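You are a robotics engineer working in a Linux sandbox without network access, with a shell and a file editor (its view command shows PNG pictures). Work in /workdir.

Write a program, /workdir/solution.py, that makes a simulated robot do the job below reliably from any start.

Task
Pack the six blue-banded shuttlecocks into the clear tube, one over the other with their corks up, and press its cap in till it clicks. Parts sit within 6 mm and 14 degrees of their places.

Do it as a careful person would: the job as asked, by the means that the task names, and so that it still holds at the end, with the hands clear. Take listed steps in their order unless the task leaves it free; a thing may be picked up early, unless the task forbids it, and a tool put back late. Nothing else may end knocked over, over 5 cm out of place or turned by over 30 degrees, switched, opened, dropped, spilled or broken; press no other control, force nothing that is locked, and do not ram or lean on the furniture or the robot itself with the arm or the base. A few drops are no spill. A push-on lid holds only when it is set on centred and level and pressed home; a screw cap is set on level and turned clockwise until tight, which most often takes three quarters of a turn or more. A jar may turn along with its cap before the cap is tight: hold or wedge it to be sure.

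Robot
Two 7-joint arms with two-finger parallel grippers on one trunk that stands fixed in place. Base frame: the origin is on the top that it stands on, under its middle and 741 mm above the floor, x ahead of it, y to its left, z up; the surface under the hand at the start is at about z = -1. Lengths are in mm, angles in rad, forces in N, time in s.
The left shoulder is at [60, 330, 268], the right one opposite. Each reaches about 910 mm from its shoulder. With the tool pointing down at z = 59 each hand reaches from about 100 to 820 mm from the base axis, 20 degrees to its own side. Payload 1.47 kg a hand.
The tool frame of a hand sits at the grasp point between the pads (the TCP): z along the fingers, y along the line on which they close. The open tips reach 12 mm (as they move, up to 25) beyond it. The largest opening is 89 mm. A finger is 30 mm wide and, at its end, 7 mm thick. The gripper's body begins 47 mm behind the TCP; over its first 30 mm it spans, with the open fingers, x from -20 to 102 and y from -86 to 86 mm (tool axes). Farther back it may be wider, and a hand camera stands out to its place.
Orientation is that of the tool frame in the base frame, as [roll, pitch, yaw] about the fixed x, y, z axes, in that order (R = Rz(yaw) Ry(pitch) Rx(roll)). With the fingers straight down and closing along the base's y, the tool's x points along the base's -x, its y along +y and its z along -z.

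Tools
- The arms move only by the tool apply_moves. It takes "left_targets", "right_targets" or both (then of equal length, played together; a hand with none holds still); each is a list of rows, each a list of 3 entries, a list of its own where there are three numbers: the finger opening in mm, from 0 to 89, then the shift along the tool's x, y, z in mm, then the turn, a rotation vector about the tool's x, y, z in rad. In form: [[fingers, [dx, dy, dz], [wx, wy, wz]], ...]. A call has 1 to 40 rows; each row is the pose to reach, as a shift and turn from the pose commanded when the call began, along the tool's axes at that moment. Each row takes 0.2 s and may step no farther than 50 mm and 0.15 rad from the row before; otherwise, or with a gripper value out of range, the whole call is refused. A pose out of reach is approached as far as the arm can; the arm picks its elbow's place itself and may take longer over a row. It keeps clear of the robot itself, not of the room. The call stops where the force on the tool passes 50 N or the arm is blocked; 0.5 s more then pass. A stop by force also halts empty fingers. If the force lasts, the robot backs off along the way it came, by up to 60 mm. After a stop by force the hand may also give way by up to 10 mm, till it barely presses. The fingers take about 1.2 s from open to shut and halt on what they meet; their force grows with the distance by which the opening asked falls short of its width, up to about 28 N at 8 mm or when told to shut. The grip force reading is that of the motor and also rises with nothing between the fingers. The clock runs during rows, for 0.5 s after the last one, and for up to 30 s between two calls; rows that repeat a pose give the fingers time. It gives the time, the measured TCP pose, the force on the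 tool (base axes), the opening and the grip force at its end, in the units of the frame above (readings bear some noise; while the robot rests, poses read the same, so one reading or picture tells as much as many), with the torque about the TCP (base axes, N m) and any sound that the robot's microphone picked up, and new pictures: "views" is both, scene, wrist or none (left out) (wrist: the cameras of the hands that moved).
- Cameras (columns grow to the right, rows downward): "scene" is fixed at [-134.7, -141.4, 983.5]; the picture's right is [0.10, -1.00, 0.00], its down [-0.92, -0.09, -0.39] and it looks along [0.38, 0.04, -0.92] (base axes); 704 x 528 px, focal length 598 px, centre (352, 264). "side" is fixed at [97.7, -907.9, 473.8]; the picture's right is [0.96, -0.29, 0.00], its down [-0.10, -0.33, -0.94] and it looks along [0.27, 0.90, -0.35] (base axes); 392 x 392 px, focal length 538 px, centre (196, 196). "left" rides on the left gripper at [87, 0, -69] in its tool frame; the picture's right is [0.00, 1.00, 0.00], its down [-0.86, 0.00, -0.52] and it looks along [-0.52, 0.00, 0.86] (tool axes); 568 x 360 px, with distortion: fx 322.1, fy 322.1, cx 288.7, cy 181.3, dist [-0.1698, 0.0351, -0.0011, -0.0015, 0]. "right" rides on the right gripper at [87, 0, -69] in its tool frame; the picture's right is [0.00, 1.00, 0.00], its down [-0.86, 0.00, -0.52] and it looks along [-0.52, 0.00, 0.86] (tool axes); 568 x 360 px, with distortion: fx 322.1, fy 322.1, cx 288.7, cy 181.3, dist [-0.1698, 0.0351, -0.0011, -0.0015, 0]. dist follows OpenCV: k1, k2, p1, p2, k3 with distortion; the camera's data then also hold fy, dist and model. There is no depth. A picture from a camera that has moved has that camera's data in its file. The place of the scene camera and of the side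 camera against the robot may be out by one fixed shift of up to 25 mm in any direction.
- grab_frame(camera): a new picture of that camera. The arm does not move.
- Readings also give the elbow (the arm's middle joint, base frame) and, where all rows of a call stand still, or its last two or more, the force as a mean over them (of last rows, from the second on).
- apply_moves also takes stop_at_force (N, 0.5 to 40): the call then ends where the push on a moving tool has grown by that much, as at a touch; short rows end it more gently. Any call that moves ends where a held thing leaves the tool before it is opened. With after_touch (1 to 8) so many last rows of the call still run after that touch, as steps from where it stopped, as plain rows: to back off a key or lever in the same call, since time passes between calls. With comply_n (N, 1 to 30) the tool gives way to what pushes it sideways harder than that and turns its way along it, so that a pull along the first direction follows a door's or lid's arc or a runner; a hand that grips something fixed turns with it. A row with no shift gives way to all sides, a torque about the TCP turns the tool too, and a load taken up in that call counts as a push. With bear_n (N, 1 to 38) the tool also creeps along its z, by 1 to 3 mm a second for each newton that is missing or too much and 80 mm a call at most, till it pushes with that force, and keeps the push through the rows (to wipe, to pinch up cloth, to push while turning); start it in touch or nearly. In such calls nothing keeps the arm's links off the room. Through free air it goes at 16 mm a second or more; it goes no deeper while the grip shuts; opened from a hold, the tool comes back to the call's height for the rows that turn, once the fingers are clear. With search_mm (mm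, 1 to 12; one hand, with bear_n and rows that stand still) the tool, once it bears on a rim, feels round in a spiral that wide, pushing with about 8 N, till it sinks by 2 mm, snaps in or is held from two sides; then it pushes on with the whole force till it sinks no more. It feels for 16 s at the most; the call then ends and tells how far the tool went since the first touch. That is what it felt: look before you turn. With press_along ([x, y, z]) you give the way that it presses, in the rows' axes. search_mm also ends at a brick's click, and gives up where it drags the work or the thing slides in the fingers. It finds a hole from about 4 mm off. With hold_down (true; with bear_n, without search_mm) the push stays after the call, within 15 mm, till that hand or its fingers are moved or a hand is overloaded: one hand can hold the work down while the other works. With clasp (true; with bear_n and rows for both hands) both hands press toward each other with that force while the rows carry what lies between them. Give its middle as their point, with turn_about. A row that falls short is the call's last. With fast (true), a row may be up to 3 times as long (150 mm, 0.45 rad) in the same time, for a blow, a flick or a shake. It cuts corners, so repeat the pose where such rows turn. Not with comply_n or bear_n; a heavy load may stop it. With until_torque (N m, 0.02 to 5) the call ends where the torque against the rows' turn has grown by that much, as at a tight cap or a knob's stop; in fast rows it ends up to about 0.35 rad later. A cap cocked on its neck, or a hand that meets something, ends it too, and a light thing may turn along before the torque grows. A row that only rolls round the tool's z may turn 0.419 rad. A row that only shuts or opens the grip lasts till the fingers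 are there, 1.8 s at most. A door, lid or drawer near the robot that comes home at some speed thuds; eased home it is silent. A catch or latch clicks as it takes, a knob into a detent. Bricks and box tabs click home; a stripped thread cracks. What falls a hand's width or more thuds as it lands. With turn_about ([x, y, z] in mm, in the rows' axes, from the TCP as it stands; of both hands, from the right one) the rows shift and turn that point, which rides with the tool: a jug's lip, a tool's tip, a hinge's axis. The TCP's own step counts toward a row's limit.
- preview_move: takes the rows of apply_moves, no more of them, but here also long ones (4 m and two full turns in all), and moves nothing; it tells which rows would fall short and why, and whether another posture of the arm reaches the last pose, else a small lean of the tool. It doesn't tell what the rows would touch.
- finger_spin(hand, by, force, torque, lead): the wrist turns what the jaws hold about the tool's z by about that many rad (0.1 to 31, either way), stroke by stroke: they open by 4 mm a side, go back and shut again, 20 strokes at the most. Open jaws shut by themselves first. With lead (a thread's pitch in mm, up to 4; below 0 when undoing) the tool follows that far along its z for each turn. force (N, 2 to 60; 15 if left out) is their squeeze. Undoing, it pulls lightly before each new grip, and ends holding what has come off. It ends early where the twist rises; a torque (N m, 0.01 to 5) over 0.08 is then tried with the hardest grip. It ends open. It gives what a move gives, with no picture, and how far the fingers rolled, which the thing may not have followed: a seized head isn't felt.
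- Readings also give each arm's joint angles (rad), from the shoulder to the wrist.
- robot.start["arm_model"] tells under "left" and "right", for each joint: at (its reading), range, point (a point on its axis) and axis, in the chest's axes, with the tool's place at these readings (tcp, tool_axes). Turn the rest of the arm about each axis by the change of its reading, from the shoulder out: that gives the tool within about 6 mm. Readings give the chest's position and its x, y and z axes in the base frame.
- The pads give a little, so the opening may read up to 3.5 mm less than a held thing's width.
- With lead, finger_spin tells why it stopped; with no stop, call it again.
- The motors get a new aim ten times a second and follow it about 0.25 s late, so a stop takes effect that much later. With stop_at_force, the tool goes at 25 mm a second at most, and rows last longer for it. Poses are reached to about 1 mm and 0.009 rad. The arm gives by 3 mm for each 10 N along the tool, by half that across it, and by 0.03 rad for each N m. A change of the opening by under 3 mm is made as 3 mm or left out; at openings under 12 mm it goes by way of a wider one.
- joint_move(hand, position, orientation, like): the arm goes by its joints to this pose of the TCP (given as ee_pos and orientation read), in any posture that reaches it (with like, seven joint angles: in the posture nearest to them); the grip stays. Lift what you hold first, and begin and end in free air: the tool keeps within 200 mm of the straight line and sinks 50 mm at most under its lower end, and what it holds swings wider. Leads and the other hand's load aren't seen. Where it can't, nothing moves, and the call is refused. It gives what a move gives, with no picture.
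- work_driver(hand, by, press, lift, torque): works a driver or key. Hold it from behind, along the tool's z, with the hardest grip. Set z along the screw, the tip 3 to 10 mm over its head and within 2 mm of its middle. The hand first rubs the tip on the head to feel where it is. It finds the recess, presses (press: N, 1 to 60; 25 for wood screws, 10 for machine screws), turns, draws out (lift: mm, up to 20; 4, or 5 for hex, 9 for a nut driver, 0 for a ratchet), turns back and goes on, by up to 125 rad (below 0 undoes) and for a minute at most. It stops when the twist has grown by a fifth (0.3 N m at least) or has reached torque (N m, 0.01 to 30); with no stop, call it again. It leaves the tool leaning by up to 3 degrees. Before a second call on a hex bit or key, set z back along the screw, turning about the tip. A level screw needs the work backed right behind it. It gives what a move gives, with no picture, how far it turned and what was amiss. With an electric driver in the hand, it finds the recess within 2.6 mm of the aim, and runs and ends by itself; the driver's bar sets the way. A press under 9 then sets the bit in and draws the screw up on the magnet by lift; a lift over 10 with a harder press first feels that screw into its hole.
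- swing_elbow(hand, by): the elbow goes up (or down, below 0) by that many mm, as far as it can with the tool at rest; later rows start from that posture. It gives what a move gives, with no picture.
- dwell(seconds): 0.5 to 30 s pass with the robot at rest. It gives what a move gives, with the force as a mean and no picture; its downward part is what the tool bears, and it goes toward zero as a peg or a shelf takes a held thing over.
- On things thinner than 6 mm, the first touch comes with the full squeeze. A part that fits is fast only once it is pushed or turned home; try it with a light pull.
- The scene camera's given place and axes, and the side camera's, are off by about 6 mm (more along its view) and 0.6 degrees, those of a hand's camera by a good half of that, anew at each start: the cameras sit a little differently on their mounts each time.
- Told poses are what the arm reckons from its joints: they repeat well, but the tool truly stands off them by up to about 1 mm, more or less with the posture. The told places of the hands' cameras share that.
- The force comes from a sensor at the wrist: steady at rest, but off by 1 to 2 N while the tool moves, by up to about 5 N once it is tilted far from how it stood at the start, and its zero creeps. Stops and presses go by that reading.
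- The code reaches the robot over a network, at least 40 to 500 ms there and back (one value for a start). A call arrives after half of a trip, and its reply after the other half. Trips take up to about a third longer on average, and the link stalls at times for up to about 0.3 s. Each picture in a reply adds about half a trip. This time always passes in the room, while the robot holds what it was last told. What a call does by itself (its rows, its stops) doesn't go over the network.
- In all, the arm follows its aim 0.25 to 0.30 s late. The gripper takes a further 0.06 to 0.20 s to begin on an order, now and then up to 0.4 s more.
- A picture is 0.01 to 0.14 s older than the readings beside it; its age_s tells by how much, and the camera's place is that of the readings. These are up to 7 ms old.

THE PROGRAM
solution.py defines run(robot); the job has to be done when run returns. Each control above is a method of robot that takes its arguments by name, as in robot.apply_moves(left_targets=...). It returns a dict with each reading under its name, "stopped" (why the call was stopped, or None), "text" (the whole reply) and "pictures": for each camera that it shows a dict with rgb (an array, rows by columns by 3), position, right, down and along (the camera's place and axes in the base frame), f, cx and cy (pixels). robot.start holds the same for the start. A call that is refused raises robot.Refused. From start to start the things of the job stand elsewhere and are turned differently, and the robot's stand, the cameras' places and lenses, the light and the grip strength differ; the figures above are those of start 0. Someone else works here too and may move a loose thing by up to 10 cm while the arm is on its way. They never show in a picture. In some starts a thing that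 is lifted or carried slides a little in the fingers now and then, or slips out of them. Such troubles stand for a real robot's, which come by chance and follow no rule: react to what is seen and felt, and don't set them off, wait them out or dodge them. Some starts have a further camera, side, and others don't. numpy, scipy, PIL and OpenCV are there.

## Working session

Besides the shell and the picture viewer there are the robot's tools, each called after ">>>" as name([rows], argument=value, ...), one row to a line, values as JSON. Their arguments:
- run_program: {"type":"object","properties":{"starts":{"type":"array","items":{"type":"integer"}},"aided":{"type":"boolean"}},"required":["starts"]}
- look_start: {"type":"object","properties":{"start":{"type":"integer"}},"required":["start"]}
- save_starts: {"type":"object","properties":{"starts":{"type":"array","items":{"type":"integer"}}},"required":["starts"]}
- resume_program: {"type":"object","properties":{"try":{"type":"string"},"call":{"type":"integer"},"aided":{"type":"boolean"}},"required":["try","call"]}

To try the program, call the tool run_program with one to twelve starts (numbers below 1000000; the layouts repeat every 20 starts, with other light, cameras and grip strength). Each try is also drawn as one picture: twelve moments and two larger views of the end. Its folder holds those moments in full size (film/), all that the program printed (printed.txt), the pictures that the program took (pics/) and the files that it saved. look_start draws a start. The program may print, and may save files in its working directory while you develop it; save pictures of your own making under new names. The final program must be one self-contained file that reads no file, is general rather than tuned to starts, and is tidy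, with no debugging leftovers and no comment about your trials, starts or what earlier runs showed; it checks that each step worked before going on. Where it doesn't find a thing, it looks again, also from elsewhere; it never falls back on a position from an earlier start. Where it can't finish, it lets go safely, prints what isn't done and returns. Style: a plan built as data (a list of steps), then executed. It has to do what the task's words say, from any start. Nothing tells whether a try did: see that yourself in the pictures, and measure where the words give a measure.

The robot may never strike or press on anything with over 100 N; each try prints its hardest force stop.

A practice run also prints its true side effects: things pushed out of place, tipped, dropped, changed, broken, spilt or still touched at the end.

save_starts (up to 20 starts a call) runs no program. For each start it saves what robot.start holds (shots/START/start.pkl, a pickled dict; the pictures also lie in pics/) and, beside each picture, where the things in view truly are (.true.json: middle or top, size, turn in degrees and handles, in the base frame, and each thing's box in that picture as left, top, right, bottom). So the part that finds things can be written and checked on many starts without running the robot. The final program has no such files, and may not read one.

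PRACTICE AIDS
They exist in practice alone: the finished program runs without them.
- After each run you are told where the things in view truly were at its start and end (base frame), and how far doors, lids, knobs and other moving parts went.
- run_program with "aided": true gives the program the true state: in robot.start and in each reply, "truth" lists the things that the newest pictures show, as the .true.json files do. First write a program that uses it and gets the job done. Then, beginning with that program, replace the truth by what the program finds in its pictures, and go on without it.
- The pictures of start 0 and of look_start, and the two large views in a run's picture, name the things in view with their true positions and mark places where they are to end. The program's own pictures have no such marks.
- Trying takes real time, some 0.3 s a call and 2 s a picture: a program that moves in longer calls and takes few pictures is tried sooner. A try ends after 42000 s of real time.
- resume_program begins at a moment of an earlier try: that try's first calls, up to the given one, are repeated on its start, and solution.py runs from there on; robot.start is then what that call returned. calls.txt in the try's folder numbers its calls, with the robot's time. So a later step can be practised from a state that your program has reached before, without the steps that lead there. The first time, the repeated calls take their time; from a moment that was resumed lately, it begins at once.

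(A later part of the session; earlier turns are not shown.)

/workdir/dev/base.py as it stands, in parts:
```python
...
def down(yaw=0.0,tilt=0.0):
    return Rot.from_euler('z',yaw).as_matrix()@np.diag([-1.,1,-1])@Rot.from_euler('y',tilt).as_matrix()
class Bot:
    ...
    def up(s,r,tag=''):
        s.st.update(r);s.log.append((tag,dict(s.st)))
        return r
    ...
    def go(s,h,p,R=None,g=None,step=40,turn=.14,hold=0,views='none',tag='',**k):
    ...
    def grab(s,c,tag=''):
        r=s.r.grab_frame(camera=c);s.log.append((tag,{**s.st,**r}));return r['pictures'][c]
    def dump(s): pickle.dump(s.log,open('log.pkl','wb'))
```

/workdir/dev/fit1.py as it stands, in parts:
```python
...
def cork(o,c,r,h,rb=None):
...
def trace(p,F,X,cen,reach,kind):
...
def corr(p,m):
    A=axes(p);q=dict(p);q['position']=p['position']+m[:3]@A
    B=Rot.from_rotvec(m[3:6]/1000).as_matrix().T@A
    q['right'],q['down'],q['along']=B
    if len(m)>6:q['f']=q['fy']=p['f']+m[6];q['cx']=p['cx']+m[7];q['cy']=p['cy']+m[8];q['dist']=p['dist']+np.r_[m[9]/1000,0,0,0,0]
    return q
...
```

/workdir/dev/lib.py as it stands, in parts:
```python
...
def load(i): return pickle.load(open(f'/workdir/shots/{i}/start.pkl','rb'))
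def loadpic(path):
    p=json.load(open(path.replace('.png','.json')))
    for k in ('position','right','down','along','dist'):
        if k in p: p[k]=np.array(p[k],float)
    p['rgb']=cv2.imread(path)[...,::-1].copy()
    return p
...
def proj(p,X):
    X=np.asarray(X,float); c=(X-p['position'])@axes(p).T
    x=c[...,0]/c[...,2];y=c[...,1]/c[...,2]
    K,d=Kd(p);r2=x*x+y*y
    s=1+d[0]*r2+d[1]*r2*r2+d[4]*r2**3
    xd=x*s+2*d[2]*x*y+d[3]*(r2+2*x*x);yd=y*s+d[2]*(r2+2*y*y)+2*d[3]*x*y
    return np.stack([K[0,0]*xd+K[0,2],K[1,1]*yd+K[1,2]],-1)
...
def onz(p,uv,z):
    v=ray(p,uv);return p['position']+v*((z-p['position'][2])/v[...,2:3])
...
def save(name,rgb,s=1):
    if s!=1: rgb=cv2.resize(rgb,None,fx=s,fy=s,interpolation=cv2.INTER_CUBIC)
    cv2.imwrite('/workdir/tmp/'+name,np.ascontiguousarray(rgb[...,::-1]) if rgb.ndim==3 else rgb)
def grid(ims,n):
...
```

```bash
cd /workdir; cut -c1-200 runs/005_start0/printed.txt | head -32; cd dev; python3 -c "
from lib import *
L=pickle.load(open('../runs/005_start0/log.pkl','rb'))
R=[(t,d['pictures']['right']['rgb']) for t,d in L if 'right' in d['pictures']]
ims=[a for t,a in R[:8]]+[a for t,a in R[8:] if t in('out','caphover')]+[R[-4][1]]
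save('a.png',grid(ims,3))
ims=[cv2.resize(d['pictures']['side']['rgb'][90:320,180:265],None,fx=3,fy=3,interpolation=cv2.INTER_CUBIC) for t,d in L if 'side' in d['pictures']]
save('b.png',grid(ims[1::4]+ims[3::4],6))
"
```

```text
 ->[300. 400. 400.] 3.2 e [ 0.2 -0.4 -0.1] [-1.  0. -2.] F [-0.1, 0.0, 0.0] w 88.8 0.0 q [ 0.7 -0.9 -0.5  2.1 -0.4  1.9 -2.8]  
 ->[249.1  29.6 300. ] 5.5 e [-0.1  0.8  0.1] [-2.  2. -2.] F [0.1, -0.2, 0.1] w 44.8 0.1 q [ 1.2 -0.2 -0.1  2.1 -0.   1.3 -2. ]  
hover ->[249.1  29.6 135. ] 7.5 e [-0.4  0.5 -0.1] [-0.  2. -2.] F [0.1, 0.0, 0.2] w 44.8 0.1 q [ 1.2 -0.1 -0.1  2.4 -0.   0.8 -2. ]  
low ->[249.1  29.6  86. ] 9.0 e [-0.3  0.3  0.1] [-2.  2. -2.] F [-0.1, 0.0, 0.1] w 44.8 0.1 q [ 1.2  0.  -0.1  2.5  0.   0.7 -2.1]  
shut ->[249.1  29.6  86. ] 10.6 e [-0.3  0.3  0.2] [-0.  2. -2.] F [0.0, 0.0, 0.2] w 26.4 18.6 q [ 1.2  0.  -0.1  2.5  0.   0.7 -2.1]  
lift ->[249.1  29.6 345. ] 12.7 e [ 0.  -0.3  0.8] [-2.  3. -2.] F [-0.1, 0.1, 0.0] w 26.4 17.9 q [ 1.2 -0.2 -0.1  2.  -0.   1.4 -2. ]  
over ->[ 360.9 -138.1  340. ] 14.9 e [-0.6 -0.5  0. ] [ 4.  2. -3.] F [0.0, -0.1, -0.2] w 26.4 17.9 q [ 0.9 -0.4 -0.3  2.1 -0.1  1.4 -1.6]  
in ->[ 360.9 -138.1  250. ] 19.1 e [0.  0.4 0.3] [ 5.  2. -3.] F [0.0, 0.0, 0.0] w 26.4 17.7 q [ 0.9 -0.4 -0.3  2.4 -0.1  1.2 -1.7]  
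open ->[ 360.9 -138.1  250. ] 20.2 e [0.  0.4 0.3] [ 3.  1. -1.] F [0.1, -0.2, 0.1] w 32.4 0.0 q [ 0.9 -0.4 -0.3  2.4 -0.1  1.2 -1.7]  ['heard: thud']
out ->[ 360.9 -138.1  300. ] 21.3 e [-0.4 -0.3  0.7] [ 3.  1. -1.] F [0.2, 0.1, -0.1] w 32.4 0.0 q [ 0.9 -0.4 -0.3  2.2 -0.1  1.3 -1.7]  
 ->[ 196.9 -132.5  300. ] 23.2 e [-0.2 -0.1  0.1] [ 0. -4.  1.] F [0.1, 0.1, 0.0] w 45.2 0.0 q [ 1.  -0.8  0.   2.5  0.   1.5 -1.2]  
hover ->[ 196.9 -132.5  135. ] 25.1 e [-0.4  0.3  0.2] [ 1. -1.  1.] F [0.1, -0.2, 0.1] w 45.2 0.2 q [ 1.  -0.7  0.   2.9  0.   0.9 -1.2]  
low ->[ 196.9 -132.5   86. ] 26.6 e [0.1 0.1 0.5] [ 1. -1.  1.] F [0.0, 0.0, 0.1] w 45.2 0.0 q [ 1.  -0.6  0.   3.   0.   0.7 -1.2]  
shut ->[ 196.9 -132.5   86. ] 28.0 e [0.  0.1 0.5] [ 1. -1.  1.] F [0.0, 0.0, 0.2] w 26.4 17.2 q [ 1.  -0.6  0.   3.   0.   0.7 -1.2]  
lift ->[ 196.9 -132.5  345. ] 30.1 e [-0.5  0.1  0.5] [ 1. -1.  1.] F [-0.1, 0.1, 0.1] w 26.4 17.3 q [ 1.  -0.8  0.   2.4  0.   1.6 -1.2]  
over ->[ 360.9 -138.1  340. ] 32.1 e [ 0.5  0.3 -0.1] [-1. -3. -4.] F [0.1, 0.3, 0.0] w 26.4 17.7 q [ 0.9 -0.4 -0.3  2.1 -0.1  1.4 -1.7]  
in ->[ 360.9 -138.1  250. ] 36.4 e [ 0.   0.5 -0.5] [-1. -3. -4.] F [0.0, 0.2, 0.1] w 26.4 18.0 q [ 0.9 -0.4 -0.3  2.4 -0.1  1.2 -1.6]  
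open ->[ 360.9 -138.1  250. ] 37.7 e [-0.1  0.6 -0.3] [-1. -3. -4.] F [0.0, 0.1, 0.2] w 32.0 0.0 q [ 0.9 -0.4 -0.3  2.4 -0.1  1.2 -1.6]  ['heard: thud']
out ->[ 360.9 -138.1  300. ] 38.8 e [-0.7  0.3  0.1] [-1. -3. -4.] F [0.2, 0.0, -0.2] w 32.0 0.2 q [ 0.9 -0.4 -0.3  2.2 -0.1  1.3 -1.6]  
 ->[371.8 102.  300. ] 40.9 e [-0.4  0.6  0.2] [-2.  4.  1.] F [0.0, 0.2, 0.3] w 45.2 0.1 q [ 1.1  0.2 -0.2  1.6  0.   1.4 -2.2]  
hover ->[371.8 102.  135. ] 42.9 e [-0.4  0.5  0. ] [ 0.  4. -2.] F [-0.2, -0.1, 0.0] w 45.2 0.0 q [ 1.1  0.3 -0.2  1.9  0.1  0.9 -2.3]  
low ->[371.8 102.   86. ] 44.3 e [-0.4  0.2 -0.3] [ 0.  4. -2.] F [0.1, 0.0, 0.1] w 45.2 0.2 q [ 1.1  0.4 -0.2  2.   0.1  0.8 -2.3]  
shut ->[371.8 102.   86. ] 45.7 e [-0.3  0.2 -0.2] [ 0.  4. -2.] F [0.2, -0.1, 0.2] w 26.4 18.0 q [ 1.1  0.4 -0.2  2.   0.1  0.8 -2.3]  
lift ->[371.8 102.  345. ] 47.8 e [-0.8 -0.2  0. ] [-2.  5. -2.] F [0.1, -0.1, -0.5] w 26.4 17.9 q [ 1.1  0.2 -0.2  1.5  0.   1.5 -2.2]  
over ->[ 360.9 -138.1  340. ] 50.2 e [-0.6  0.  -0.2] [ 4. -1.  2.] F [0.0, 0.1, 0.0] w 26.4 18.2 q [ 1.  -0.4 -0.3  2.1 -0.1  1.4 -1.6]  
in ->[ 360.9 -138.1  235. ] 52.1 e [ 0.   0.6 83.7] [ 3. -2.  4.] F [-0.1, 0.2, 1.7] w 26.0 14.6 q [ 1.  -0.4 -0.3  2.2 -0.1  1.4 -1.6] stopped in row 4 (right hand): the force on the tool changed by 
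open ->[ 360.9 -137.5  318.7] 53.2 e [-0.5  0.  -1.2] [-1.  1.  0.] F [0.2, -0.2, 0.2] w 32.0 0.0 q [ 1.  -0.4 -0.3  2.2 -0.1  1.4 -1.6]  ['heard: thud']
out ->[ 360.9 -138.1  300. ] 54.1 e [-0.3 -0.3 -1.2] [-1.  1.  0.] F [0.1, 0.0, 0.0] w 32.0 0.1 q [ 1.  -0.4 -0.3  2.2 -0.1  1.3 -1.6]  
 ->[ 412.8 -353.1  300. ] 56.2 e [-1.3 -1.1 -0.9] [ 2.  5. -2.] F [0.0, 0.1, 0.3] w 45.2 0.1 q [ 0.9 -0.7 -0.8  2.2 -0.4  1.4 -2.8]  
hover ->[ 412.8 -353.1  135. ] 58.1 e [-1.6 -1.5 -0.7] [ 1.  7. -2.] F [0.1, -0.1, 0.0] w 45.2 0.1 q [ 1.  -0.5 -1.1  2.6 -0.6  0.9 -2.8]  
low ->[ 412.8 -353.1   86. ] 59.6 e [-1.  -1.1 -1. ] [ 1.  7. -4.] F [0.1, 0.0, 0.0] w 45.2 0.1 q [ 1.1 -0.3 -1.2  2.6 -0.5  0.7 -2.8]  
shut ->[ 412.8 -353.1   86. ] 60.8 e [-1.1 -1.2 -1.1] [ 1.  5. -2.] F [0.3, 0.1, 0.2] w 26.8 17.3 q [ 1.1 -0.3 -1.2  2.6 -0.5  0.7 -2.8]  
```

View /workdir/tmp/a.png

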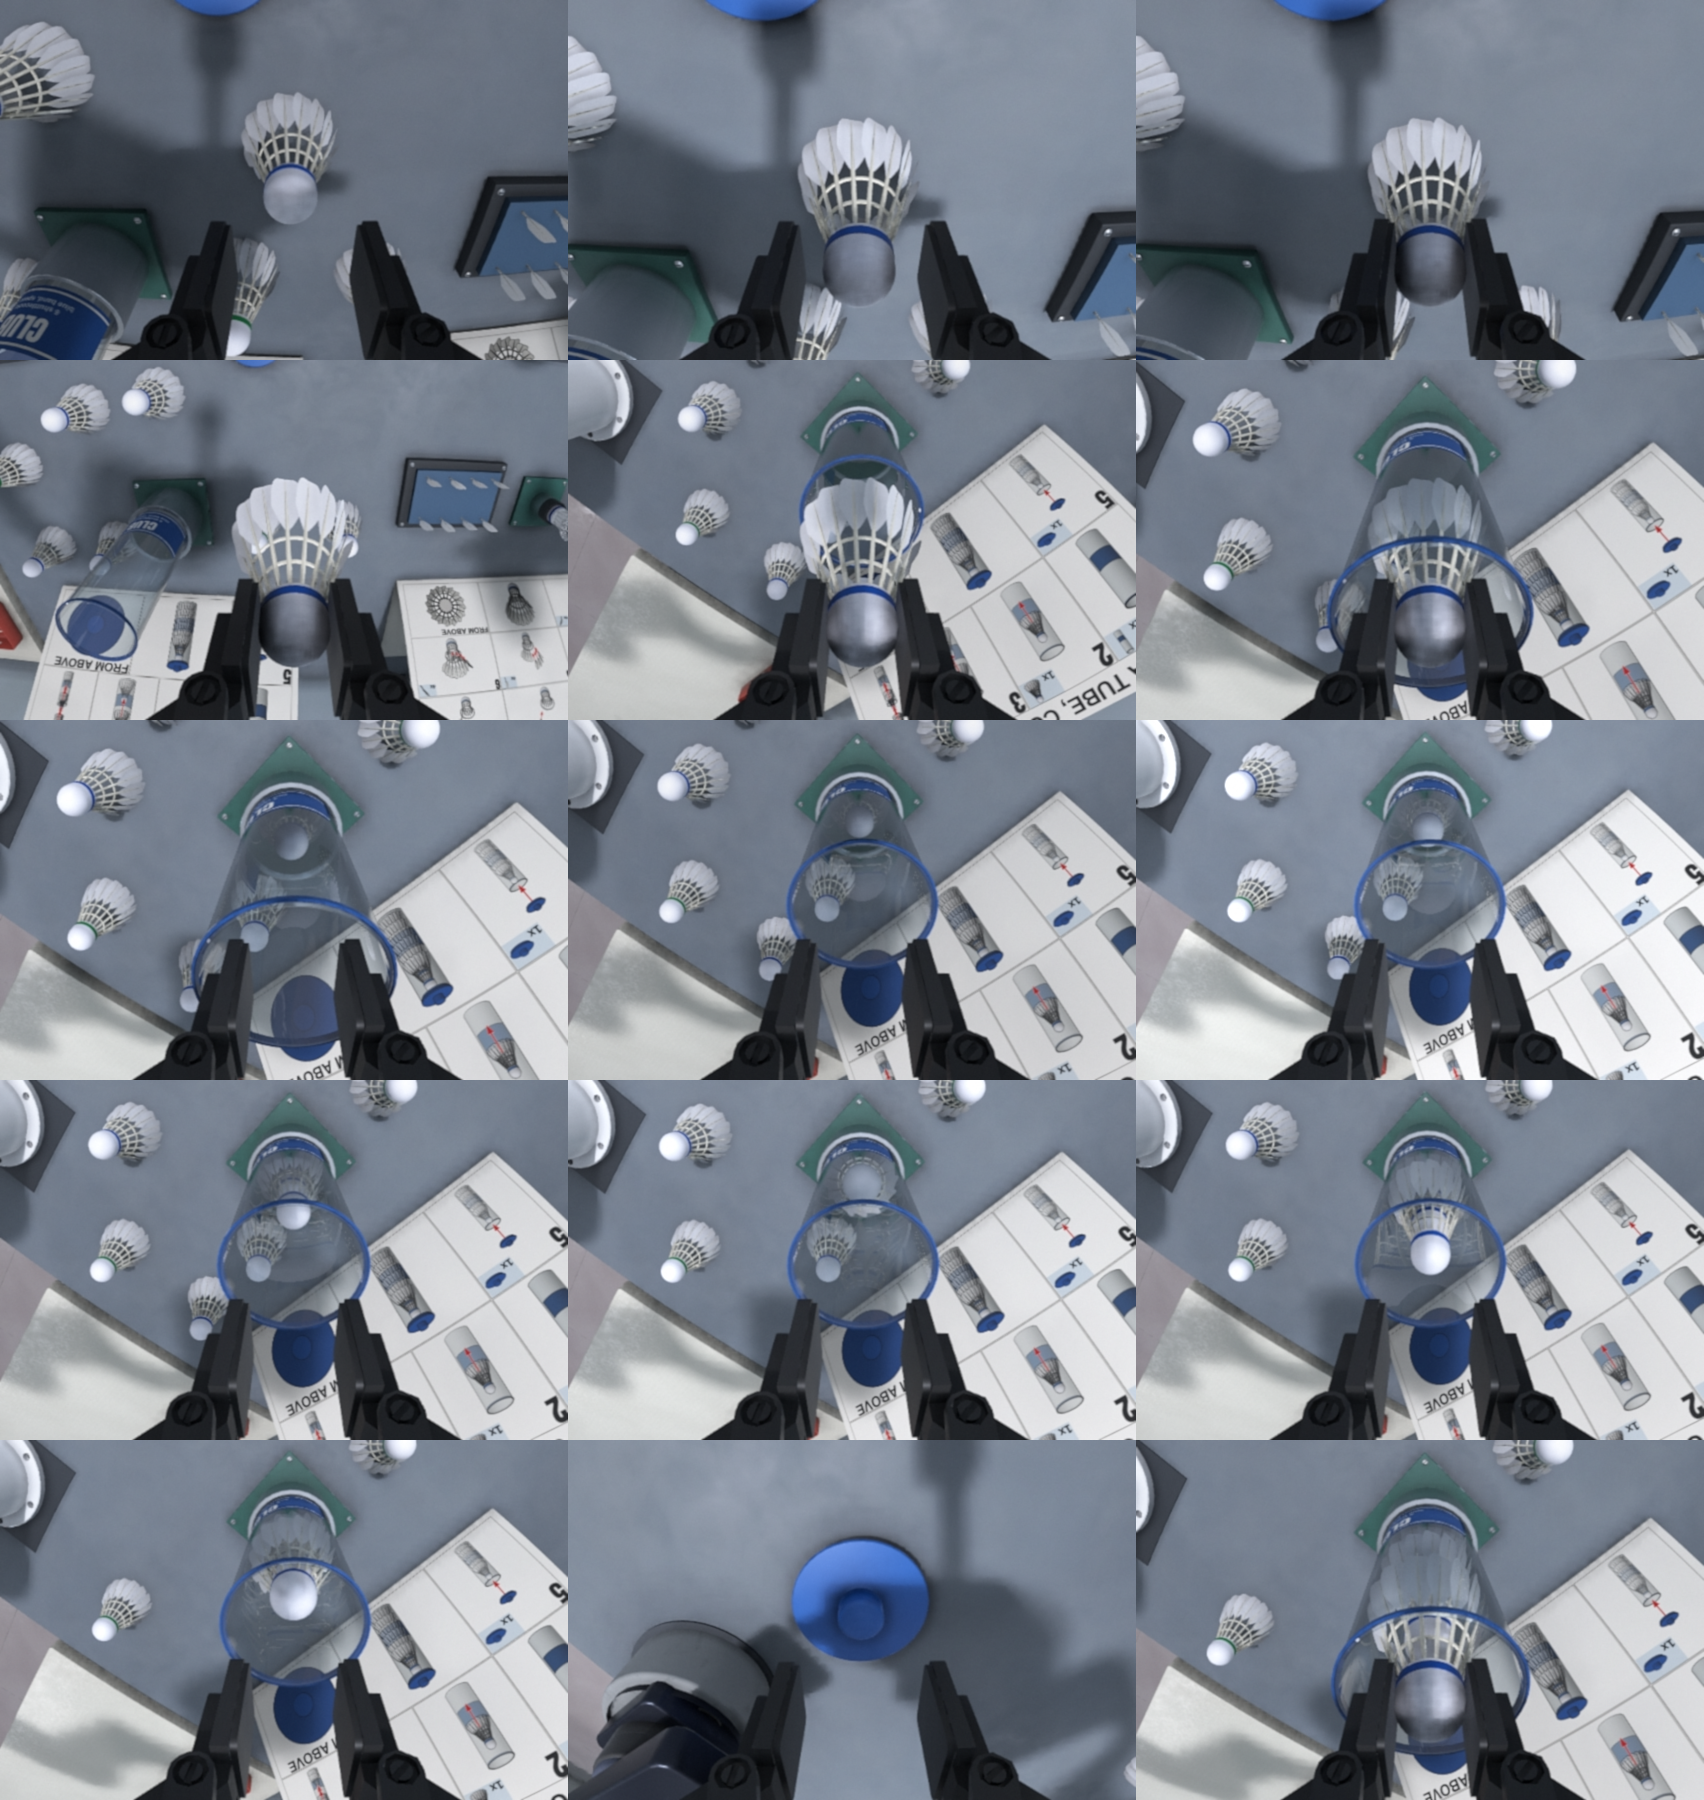

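View /workdir/tmp/b.png

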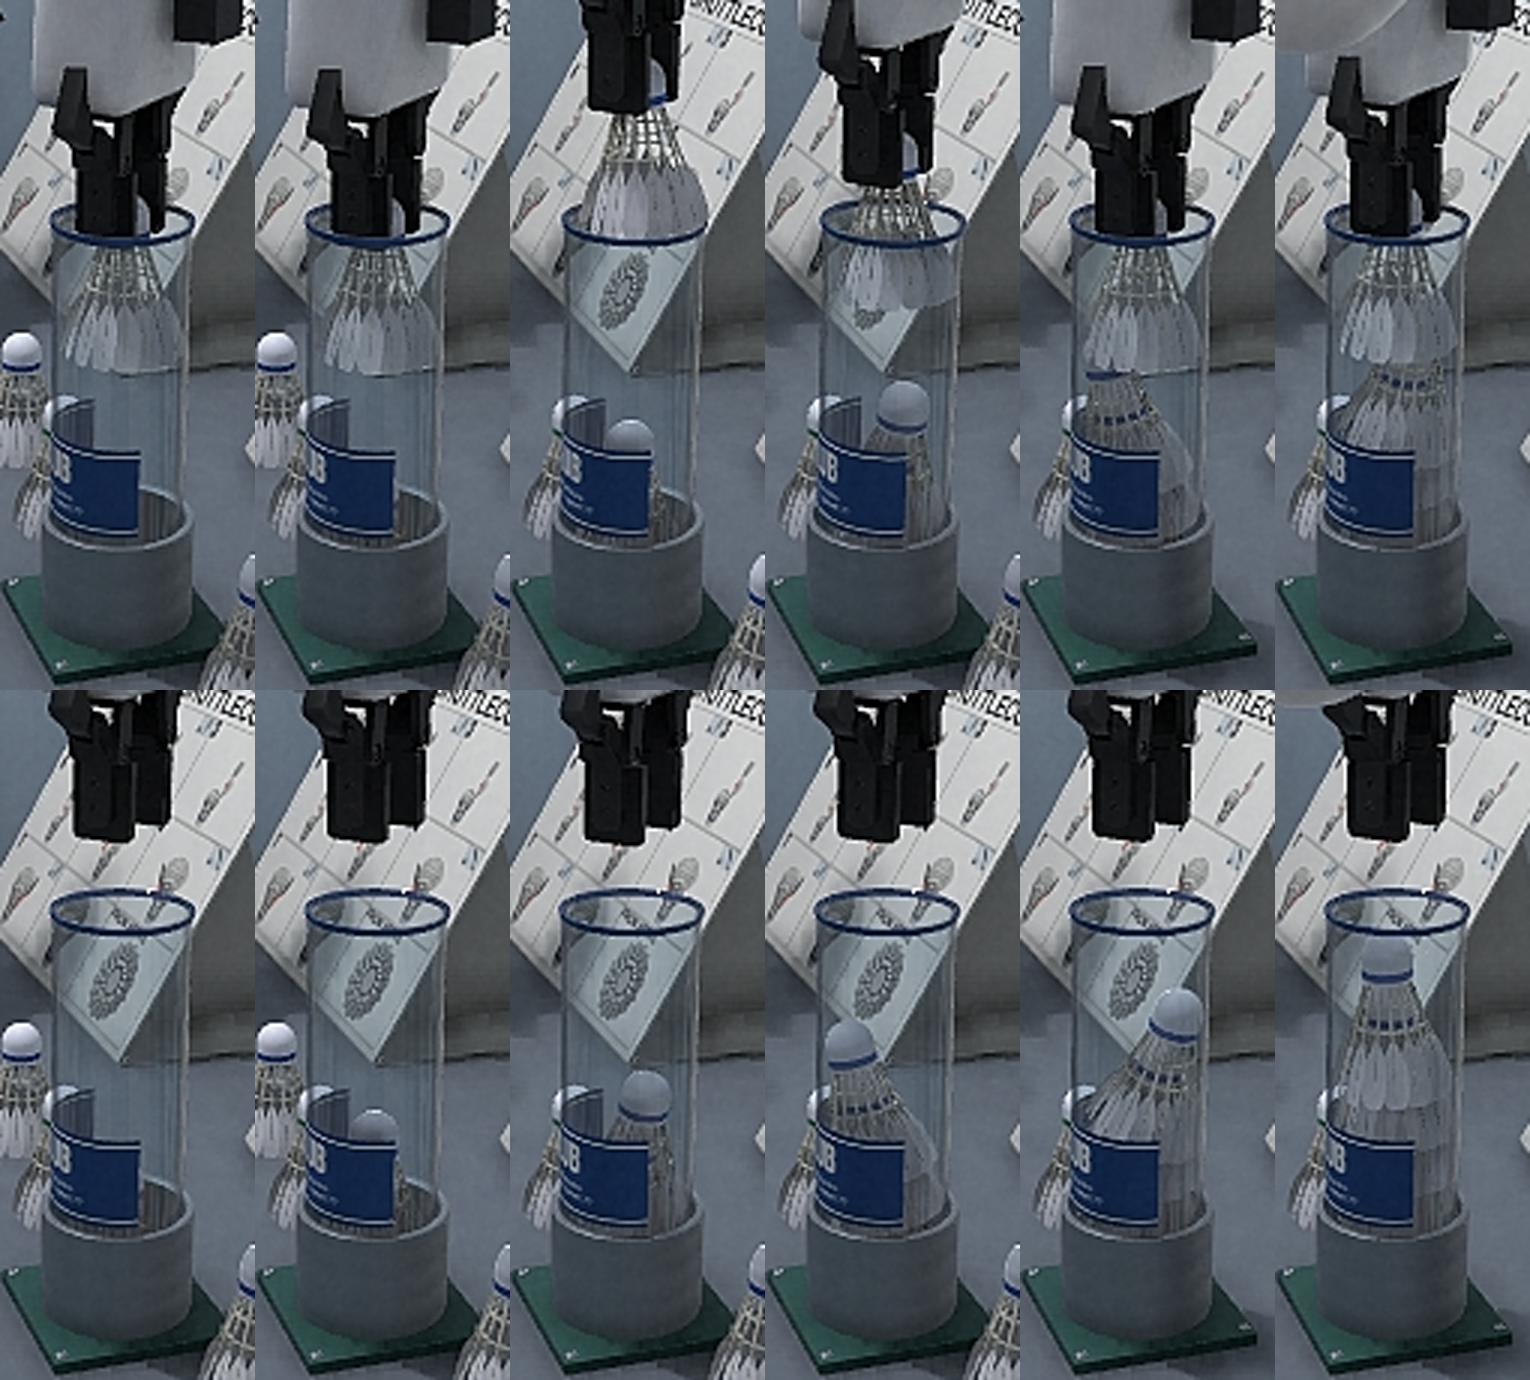

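```bash
cd /workdir && grep -E "^(in|open)" runs/005_start0/printed.txt | cut -c1-330; cd dev; cat > fit3.py <<'E'
from fit1 import *
L=pickle.load(open('../runs/005_start0/log.pkl','rb'))
x0=np.load('x0.npy')
R=[(t,corr(d['pictures']['right'],x0[:10]),d) for t,d in L if 'right' in d['pictures']]
z=lambda a,s:cv2.resize(a,None,fx=s,fy=s,interpolation=cv2.INTER_CUBIC)
save('a.png',grid([z(p['rgb'][70:330,180:410],2) for t,p,d in R if t=='over']+[z(p['rgb'][70:330,180:410],2) for t,p,d in R if t=='in'],3))
p=[p for t,p,d in R if t=='out'][-1]
c=onz(p,(293,155),205)
for reach in(5,3,2):
    uv,n,g=trace(p,p['rgb'][...,0].astype(float),cork(p['position'],c,12.8,6.7)[0],c,reach,'edge')
    uv2,n2,g2=trace(p,p['rgb'][...,0].astype(float),cork(p['position'],c,12.8,6.7)[1],c,reach,'edge')
    uv=np.vstack([uv,uv2]);n=np.vstack([n,n2])
    c=least_squares(lambda c:np.sum((proj(p,np.vstack(cork(p['position'],c,12.8,6.7)))-uv)*n,1),c,loss='soft_l1',f_scale=.3).x;print(c)
for t,p,d in R:
  if t in('low','shut','over'):
    Rt=Rot.from_euler('xyz',d['right_orientation']).as_matrix();tp=np.array(d['right_ee_pos'])
    c=tp-[0,0,15]
    for reach in(8,3,2):
        uv,n,g=trace(p,p['rgb'][...,0].astype(float),cork(p['position'],c,12.8,6.7)[1],c,reach,'edge')
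        c=np.r_[least_squares(lambda c:np.sum((proj(p,cork(p['position'],np.r_[c,tp[2]-15.3],12.8,6.7)[1])-uv)*n,1),c[:2],loss='soft_l1',f_scale=.3).x,tp[2]-15.3]
    print(t,Rt.T@(c-tp))
E
python3 fit3.py
```

```text
in ->[ 360.9 -138.1  250. ] 19.1 e [0.  0.4 0.3] [ 5.  2. -3.] F [0.0, 0.0, 0.0] w 26.4 17.7 q [ 0.9 -0.4 -0.3  2.4 -0.1  1.2 -1.7]  
open ->[ 360.9 -138.1  250. ] 20.2 e [0.  0.4 0.3] [ 3.  1. -1.] F [0.1, -0.2, 0.1] w 32.4 0.0 q [ 0.9 -0.4 -0.3  2.4 -0.1  1.2 -1.7]  ['heard: thud']
in ->[ 360.9 -138.1  250. ] 36.4 e [ 0.   0.5 -0.5] [-1. -3. -4.] F [0.0, 0.2, 0.1] w 26.4 18.0 q [ 0.9 -0.4 -0.3  2.4 -0.1  1.2 -1.6]  
open ->[ 360.9 -138.1  250. ] 37.7 e [-0.1  0.6 -0.3] [-1. -3. -4.] F [0.0, 0.1, 0.2] w 32.0 0.0 q [ 0.9 -0.4 -0.3  2.4 -0.1  1.2 -1.6]  ['heard: thud']
in ->[ 360.9 -138.1  235. ] 52.1 e [ 0.   0.6 83.7] [ 3. -2.  4.] F [-0.1, 0.2, 1.7] w 26.0 14.6 q [ 1.  -0.4 -0.3  2.2 -0.1  1.4 -1.6] stopped in row 4 (right hand): the force on the tool changed by as much as was asked; the commanded pose now lies on the row's line, as far along as the tool got ["stopped in row 4 (right hand):
open ->[ 360.9 -137.5  318.7] 53.2 e [-0.5  0.  -1.2] [-1.  1.  0.] F [0.2, -0.2, 0.2] w 32.0 0.0 q [ 1.  -0.4 -0.3  2.2 -0.1  1.4 -1.6]  ['heard: thud']
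in ->[ 360.9 -138.1  235. ] 68.3 e [ 0.2 -0.5 47.2] [ 0.  5. -1.] F [0.0, 0.8, -0.6] w 26.8 17.3 q [ 0.9 -0.4 -0.3  2.3 -0.1  1.3 -1.7] stopped in row 7 (right hand): the force on the tool changed by as much as was asked; the commanded pose now lies on the row's line, as far along as the tool got ["stopped in row 7 (right hand):
open ->[ 361.1 -138.6  282.2] 69.4 e [0.1 0.1 1. ] [0. 0. 0.] F [0.1, 0.0, 0.0] w 31.6 0.1 q [ 0.9 -0.4 -0.3  2.3 -0.1  1.3 -1.7]  
in ->[ 360.9 -138.1  250. ] 95.1 e [-0.3  0.   0.8] [-4. -2. -5.] F [0.2, 0.2, 0.0] w 26.8 15.7 q [ 0.9 -0.4 -0.3  2.4 -0.1  1.2 -1.7]  
open ->[ 360.9 -138.1  250. ] 96.8 e [-0.5 -0.1  0.5] [-4. -2. -5.] F [0.1, 0.3, 0.1] w 31.6 0.0 q [ 0.9 -0.4 -0.3  2.4 -0.1  1.2 -1.7]  
in ->[ 360.9 -138.1  255. ] 113.6 e [-0.5  0.1  0.2] [-2. -5. -5.] F [0.2, 0.0, 0.2] w 26.8 16.7 q [ 1.8 -0.8 -1.   2.3 -0.7  1.4 -1.2]  
open ->[ 360.9 -138.1  255. ] 114.9 e [-0.2 -0.3  1. ] [-2. -5. -5.] F [0.0, 0.2, 0.2] w 31.6 0.0 q [ 1.8 -0.8 -1.   2.3 -0.7  1.4 -1.2]  
[ 356.79 -133.95  208.42]
[ 356.72 -133.86  208.68]
[ 356.74 -133.89  208.6 ]
low [-1.4  -1.06 15.3 ]
shut [-1.34  0.02 15.3 ]
over [-1.06  0.2  15.3 ]
low [-0.32  1.27 15.3 ]
shut [-0.59 -0.   15.3 ]
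over [-0.88  0.12 15.3 ]
low [-4.51 -1.07 15.28]
shut [-4.02  0.1  15.28]
over [-3.96  0.16 15.29]
low [-2.67  2.12 15.28]
shut [-2.92  0.06 15.29]
over [-2.7   0.16 15.29]
low [ 0.86 -0.22 15.3 ]
shut [ 0.56  0.58 15.3 ]
over [ 1.19  0.06 15.3 ]
low [ 0.48  2.76 15.3 ]
shut [ 1.22  0.13 15.3 ]
over [ 1.19 -0.1  15.29]
```

View /workdir/tmp/a.png

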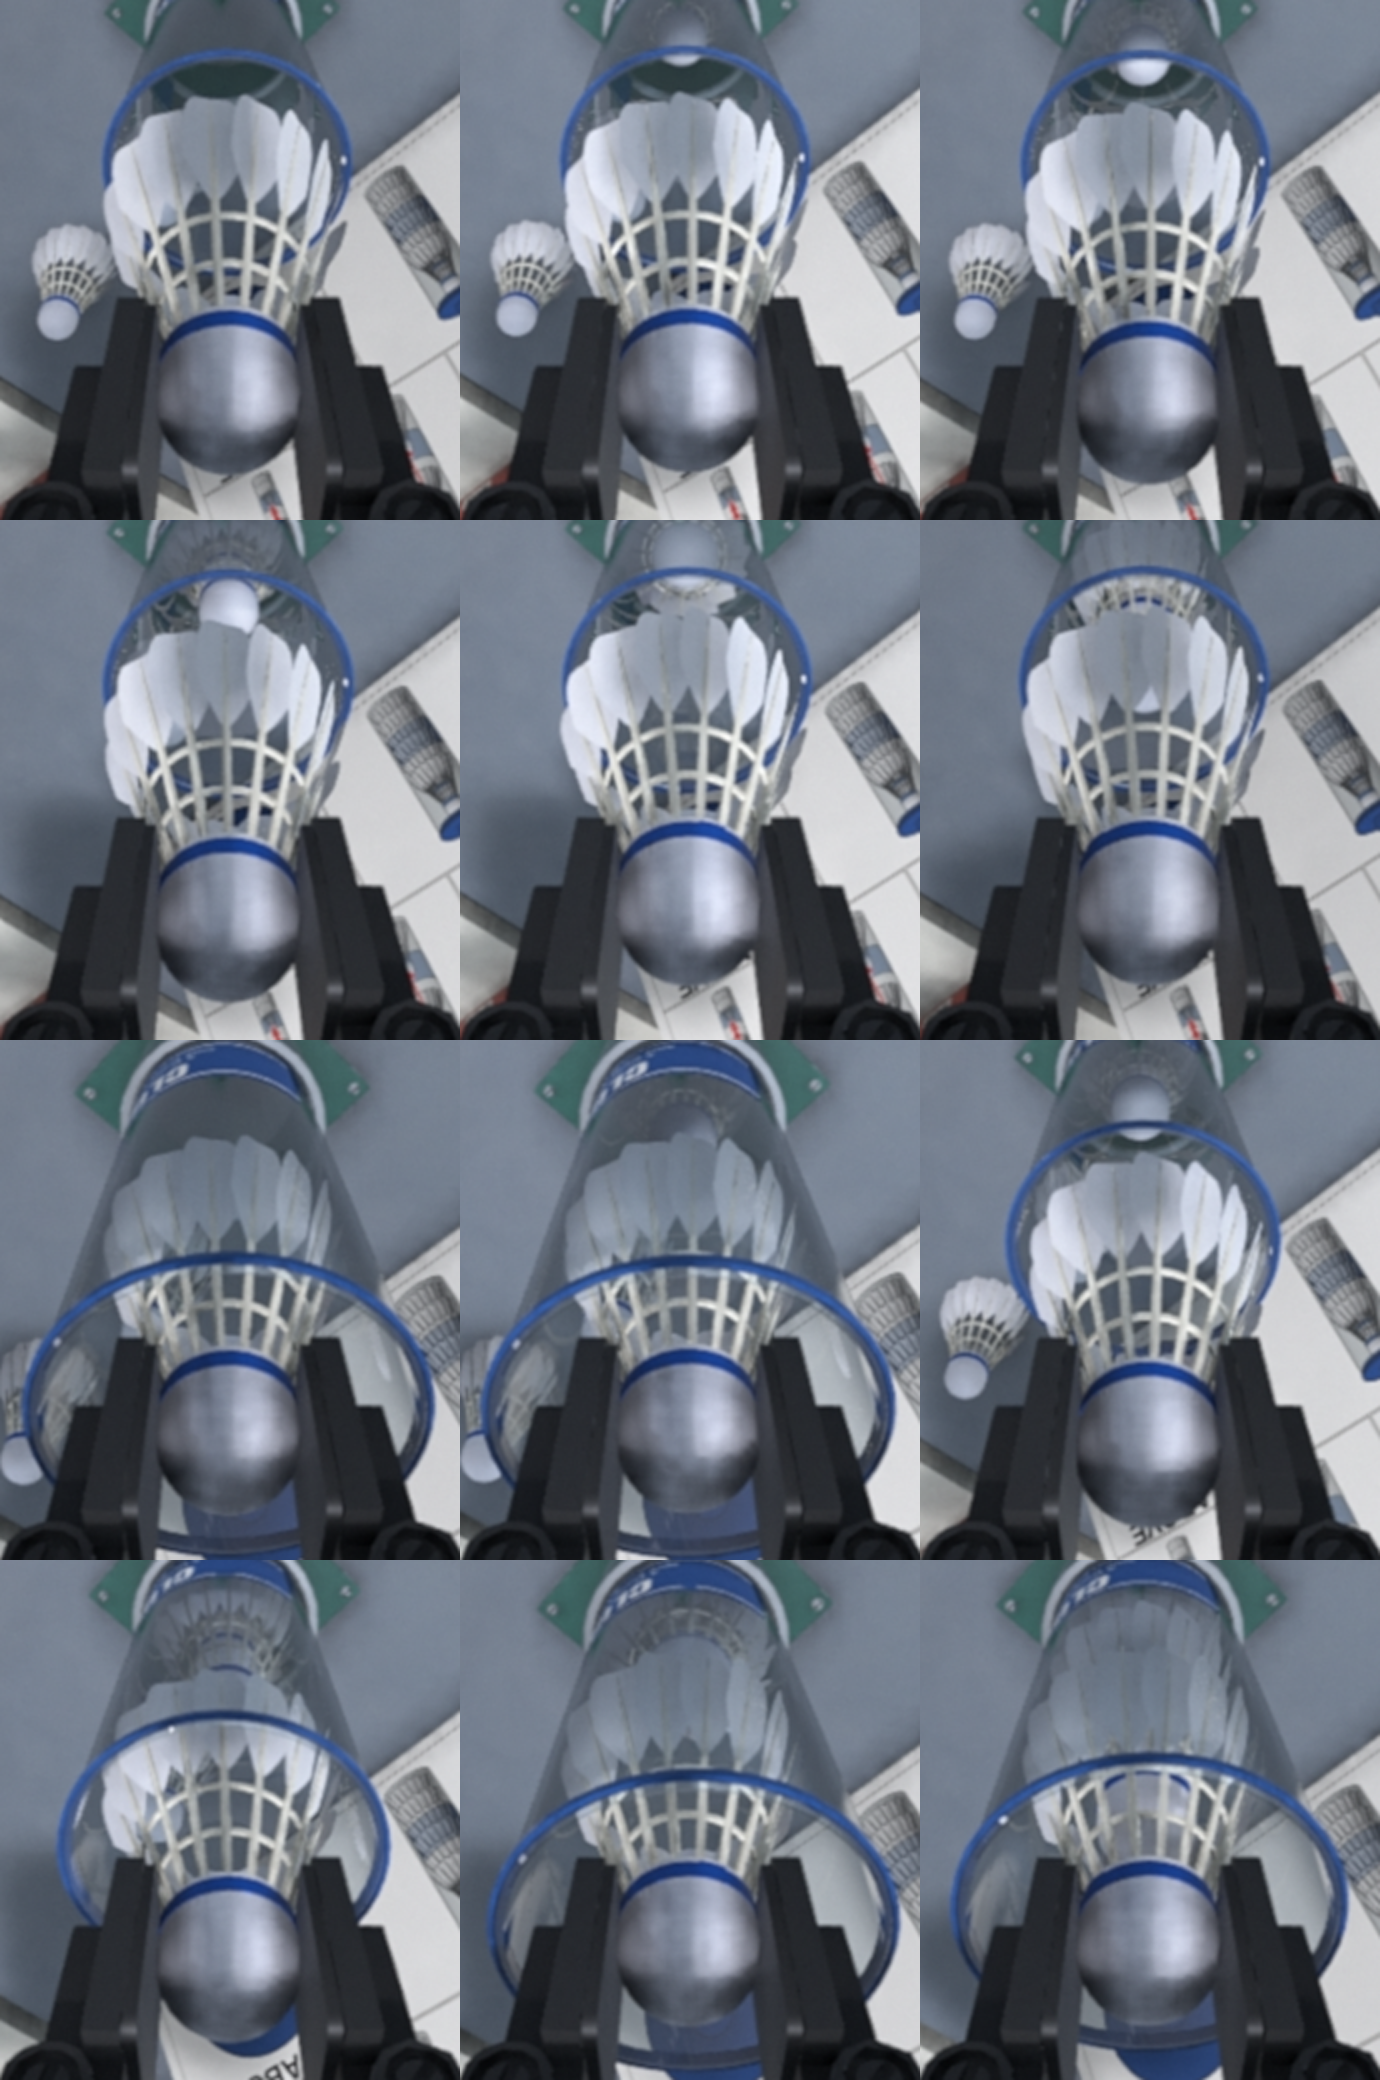

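```bash
cd /workdir && tail -5 runs/005_start0/calls.txt | cut -c1-200; cat > dev/e3.py <<'E'
def run(robot):
    b=Bot(robot);h='right'
    T=[360.9,-138.1]
    p,R=b.cmd[h]
    b.go(h,[p[0],p[1],300],g=36)
    b.go(h,T+[290],down(-.8),hold=2,views='wrist',tag='out');b.grab('side')
    b.go(h,T+[226],step=10,stop_at_force=3,views='wrist',tag='in');b.grab('side')
    b.go(h,None,g=22,views='wrist',tag='shut')
    b.go(h,None,g=32,views='wrist',tag='open')
    b.go(h,T+[290],hold=2,views='wrist',tag='out');b.grab('side')
    b.go(h,T+[290],down(-.8-1.57),g=38,hold=2,views='wrist',tag='out')
    b.go(h,T+[226],step=10,stop_at_force=3,views='wrist',tag='in');b.grab('side')
    b.go(h,None,g=22,views='wrist',tag='shut');b.grab('side')
    b.go(h,None,g=32,views='wrist',tag='open')
    b.go(h,T+[290],hold=2,views='wrist',tag='out');b.grab('side')
    b.up(robot.dwell(seconds=20))
    b.go(h,T+[290],hold=2,views='wrist',tag='out');b.grab('side')
    C=[131.4,-9.57]
    b.go(h,C+[300],down(-2.2),g=45)
    b.go(h,C+[100],hold=2,views='wrist',tag='caphover')
    b.go(h,C+[25],step=5,stop_at_force=3,views='wrist',tag='captouch')
    b.go(h,b.cmd[h][0]+[0,0,3.5],views='wrist',tag='caplow')
    b.go(h,None,g=0,views='wrist',tag='capshut')
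    b.go(h,C+[300],views='wrist',tag='caplift')
    b.go(h,T+[290],hold=2,views='wrist',tag='capover');b.grab('side')
    b.go(h,T+[250],step=2,stop_at_force=3,views='wrist',tag='capon');b.grab('side')
    for f in(8,15,22,30,38):
        b.go(h,None,hold=6,bear_n=f,views='wrist',tag='press')
    b.go(h,None,g=40,views='wrist',tag='open')
    b.go(h,T+[310],hold=2,views='wrist',tag='done');b.grab('side')
    b.dump()
E
cat dev/base.py dev/e3.py > solution.py
```

```text
79 115.0 s grab_frame
80 116.0 s apply_moves
81 116.1 s grab_frame
82 118.9 s apply_moves
83 120.9 s apply_moves
```

>>> resume_program(try="005_start0", call=83, aided=true)

```text
start 0: the program crashed; ended at 180 s after 29 calls; force stops 0; side effects: none; picture: runs/006_start0/film.png
truly, at the start (base frame, mm): 
truly, at the end (base frame, mm): 
66.3 e [-0.5 -0.2 -0.4] [ 3. -3.  1.] F [-0.1, -0.3, 0.1] w 31.6 0.2 q [ 1.5 -0.6 -0.7  2.3 -0.4  1.4  0.2]  
 ->[131.4  -9.6 300. ] 168.4 e [-0.8  0.1 -1. ] [ 2. -4.  2.] F [0.2, -0.2, -0.1] w 44.8 0.0 q [ 1.7 -0.5 -0.3  2.3 -0.1  1.3  0.5]  
caphover ->[131.4  -9.6 100. ] 170.4 e [ 0.5  0.7 -0.5] [3. 0. 2.] F [-0.1, -0.3, 0.2] w 44.8 0.0 q [ 1.7 -0.3 -0.3  2.7 -0.1  0.7  0.5]  
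captouch ->[131.4  -9.6  25. ] 173.9 e [0.1 0.7 9.9] [3. 0. 2.] F [0.1, 0.0, 1.4] w 44.8 0.1 q [ 1.7 -0.  -0.4  2.8 -0.   0.4  0.4] stopped in row 15 (right hand): the force on the tool changed by as much as was asked; the commanded pose now lies on the row's line, as far along as the tool got ["stopped in row 15 (right hand): the force on the tool changed by as much as was asked; the commanded pose now lies on the row's line, as far along as the tool got"]
caplow ->[131.5  -8.9  38.4] 174.8 e [ 0.1  0.1 -0.3] [ 2. -1. -2.] F [-0.3, -0.2, 0.1] w 44.8 0.0 q [ 1.7 -0.1 -0.4  2.8 -0.   0.4  0.4]  
capshut ->[131.5  -8.9  38.4] 176.2 e [ 0.1  0.1 -0.4] [ 2. -1. -0.] F [-0.1, -0.4, 0.3] w 23.6 27.5 q [ 1.7 -0.1 -0.4  2.8 -0.   0.4  0.4]  
caplift ->[131.4  -9.6 300. ] 178.3 e [-0.5 -0.2  0. ] [0. 0. 0.] F [-0.2, -0.3, 0.1] w 23.6 28.3 q [ 1.7 -0.5 -0.2  2.3 -0.1  1.3  0.5]  
capover ->[ 360.9 -138.1  290. ] 179.4 e [-140.2   77.7    5.9] [5. 4. 0.] F [-0.1, -0.1, 0.1] w 0.0 22.6 q [ 1.6 -0.6 -0.4  2.4 -0.2  1.4  0.3] stopped in row 3 (right hand): the held thing left the tool; the commanded pose is now the measured one ['heard: thud', 'stopped in row 3 (right hand): the held thing left the tool; the commanded pose is now the measured one']
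Traceback (most recent call last):
  File "solution.py", line 54, in run
    b.go(h,T+[250],step=2,stop_at_force=3,views='wrist',tag='capon');b.grab('side')
    ~~~~^^^^^^^^^^^^^^^^^^^^^^^^^^^^^^^^^^^^^^^^^^^^^^^^^^^^^^^^^^^^
  File "solution.py", line 23, in go
    r=s.up(s.r.apply_moves(**{h+'_targets':rows},views=views,**k),tag)
           ~~~~~~~~~~~~~~~^^^^^^^^^^^^^^^^^^^^^^^^^^^^^^^^^^^^^^^
Refused: the rows must be a list of 1 to 40 entries
```

```bash
cd /workdir && cut -c1-230 runs/006_start0/printed.txt | head -13; ls runs/006_start0/pics | tr '\n' ' '; cd dev; python3 -c "
from lib import *
F=sorted(glob.glob('../runs/006_start0/pics/*right.png'))
save('a.png',grid([loadpic(f)['rgb'] for f in F[1:]],3))
F=sorted(glob.glob('../runs/006_start0/pics/*side.png'))
save('b.png',grid([cv2.resize(loadpic(f)['rgb'][90:320,180:265],None,fx=3,fy=3,interpolation=cv2.INTER_CUBIC) for f in F],7))
"
```

```text
 ->[131.9  -9.8 300. ] 122.7 e [-0.4 -0.8 -0.6] [ 2. -1.  0.] F [-0.2, -0.1, 0.5] w 35.6 0.1 q [ 1.7 -0.5 -0.3  2.3 -0.1  1.4  0.6]  
out ->[ 360.9 -138.1  290. ] 125.9 e [-0.5 -0.3 -0.6] [-0. -3.  0.] F [-0.1, -0.2, 0.0] w 35.6 0.1 q [ 1.8 -0.8 -0.9  2.2 -0.6  1.5 -1.2]  
in ->[ 360.9 -138.1  226. ] 129.2 e [-0.4 -0.1 -0.1] [-0. -3. -2.] F [-0.1, -0.1, 0.2] w 35.6 0.0 q [ 1.8 -0.8 -1.   2.4 -0.7  1.4 -1.2]  
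shut ->[ 360.9 -138.1  226. ] 131.0 e [-0.5 -0.1 -0.2] [-0. -3.  0.] F [0.0, 0.1, 0.2] w 26.8 16.2 q [ 1.8 -0.8 -1.   2.4 -0.7  1.4 -1.2]  
open ->[ 360.9 -138.1  226. ] 132.0 e [-0.6 -0.1 -0.3] [-0. -3.  0.] F [0.1, 0.1, 0.2] w 31.6 0.1 q [ 1.8 -0.8 -1.   2.4 -0.7  1.4 -1.2]  
out ->[ 360.9 -138.1  290. ] 133.4 e [-0.1  0.3 -0.5] [-0. -3.  0.] F [-0.1, 0.1, 0.3] w 31.6 0.0 q [ 1.8 -0.8 -0.9  2.2 -0.6  1.5 -1.2]  
out ->[ 360.9 -138.1  290. ] 136.9 e [-0.6 -0.4 -0.6] [-1.  2.  3.] F [-0.2, 0.1, 0.3] w 37.6 0.0 q [ 1.5 -0.6 -0.7  2.3 -0.4  1.4  0.1]  
in ->[ 360.9 -138.1  226. ] 140.1 e [-0.2 -0.3 -0.5] [-3.  0.  3.] F [-0.2, 0.0, 0.4] w 37.6 0.1 q [ 1.5 -0.6 -0.8  2.4 -0.4  1.2  0.2]  
shut ->[ 360.9 -138.1  226. ] 141.9 e [-0.2 -0.3 -0.3] [-1.  2.  3.] F [-0.2, -0.2, 0.5] w 26.8 16.0 q [ 1.5 -0.6 -0.8  2.4 -0.4  1.2  0.2]  
open ->[ 360.9 -138.1  226. ] 143.1 e [-0.2 -0.4 -0.4] [-1.  2.  3.] F [-0.2, 0.0, 0.3] w 31.6 0.0 q [ 1.5 -0.6 -0.8  2.4 -0.4  1.2  0.2]  
out ->[ 360.9 -138.1  290. ] 144.5 e [-0.5 -0.2 -0.3] [ 3. -3.  1.] F [-0.2, 0.1, 0.2] w 31.6 0.1 q [ 1.5 -0.6 -0.7  2.3 -0.4  1.4  0.2]  
out ->[ 360.9 -138.1  290. ] 166.3 e [-0.5 -0.2 -0.4] [ 3. -3.  1.] F [-0.1, -0.3, 0.1] w 31.6 0.2 q [ 1.5 -0.6 -0.7  2.3 -0.4  1.4  0.2]  
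 ->[131.4  -9.6 300. ] 168.4 e [-0.8  0.1 -1. ] [ 2. -4.  2.] F [0.2, -0.2, -0.1] w 44.8 0.0 q [ 1.7 -0.5 -0.3  2.3 -0.1  1.3  0.5]  
103_right.json 103_right.png 106_right.json 106_right.png 107_side.json 107_side.png 108_right.json 108_right.png 109_side.json 109_side.png 111_right.json 111_right.png 112_right.json 112_right.png 113_right.json 113_right.png 114_side.json 114_side.png 115_right.json 115_right.png 117_right.json 117_right.png 118_side.json 118_side.png 119_right.json 119_right.png 120_side.json 120_side.png 121_right.json 121_right.png 122_right.json 122_right.png 124_side.json 124_side.png 127_right.json 127_right.png 128_side.json 128_side.png 130_right.json 130_right.png 131_right.json 131_right.png 133_right.json 133_right.png 134_right.json 134_right.png 135_right.json 135_right.png 136_right.json 136_right.png 137_side.json 137_side.png 
```

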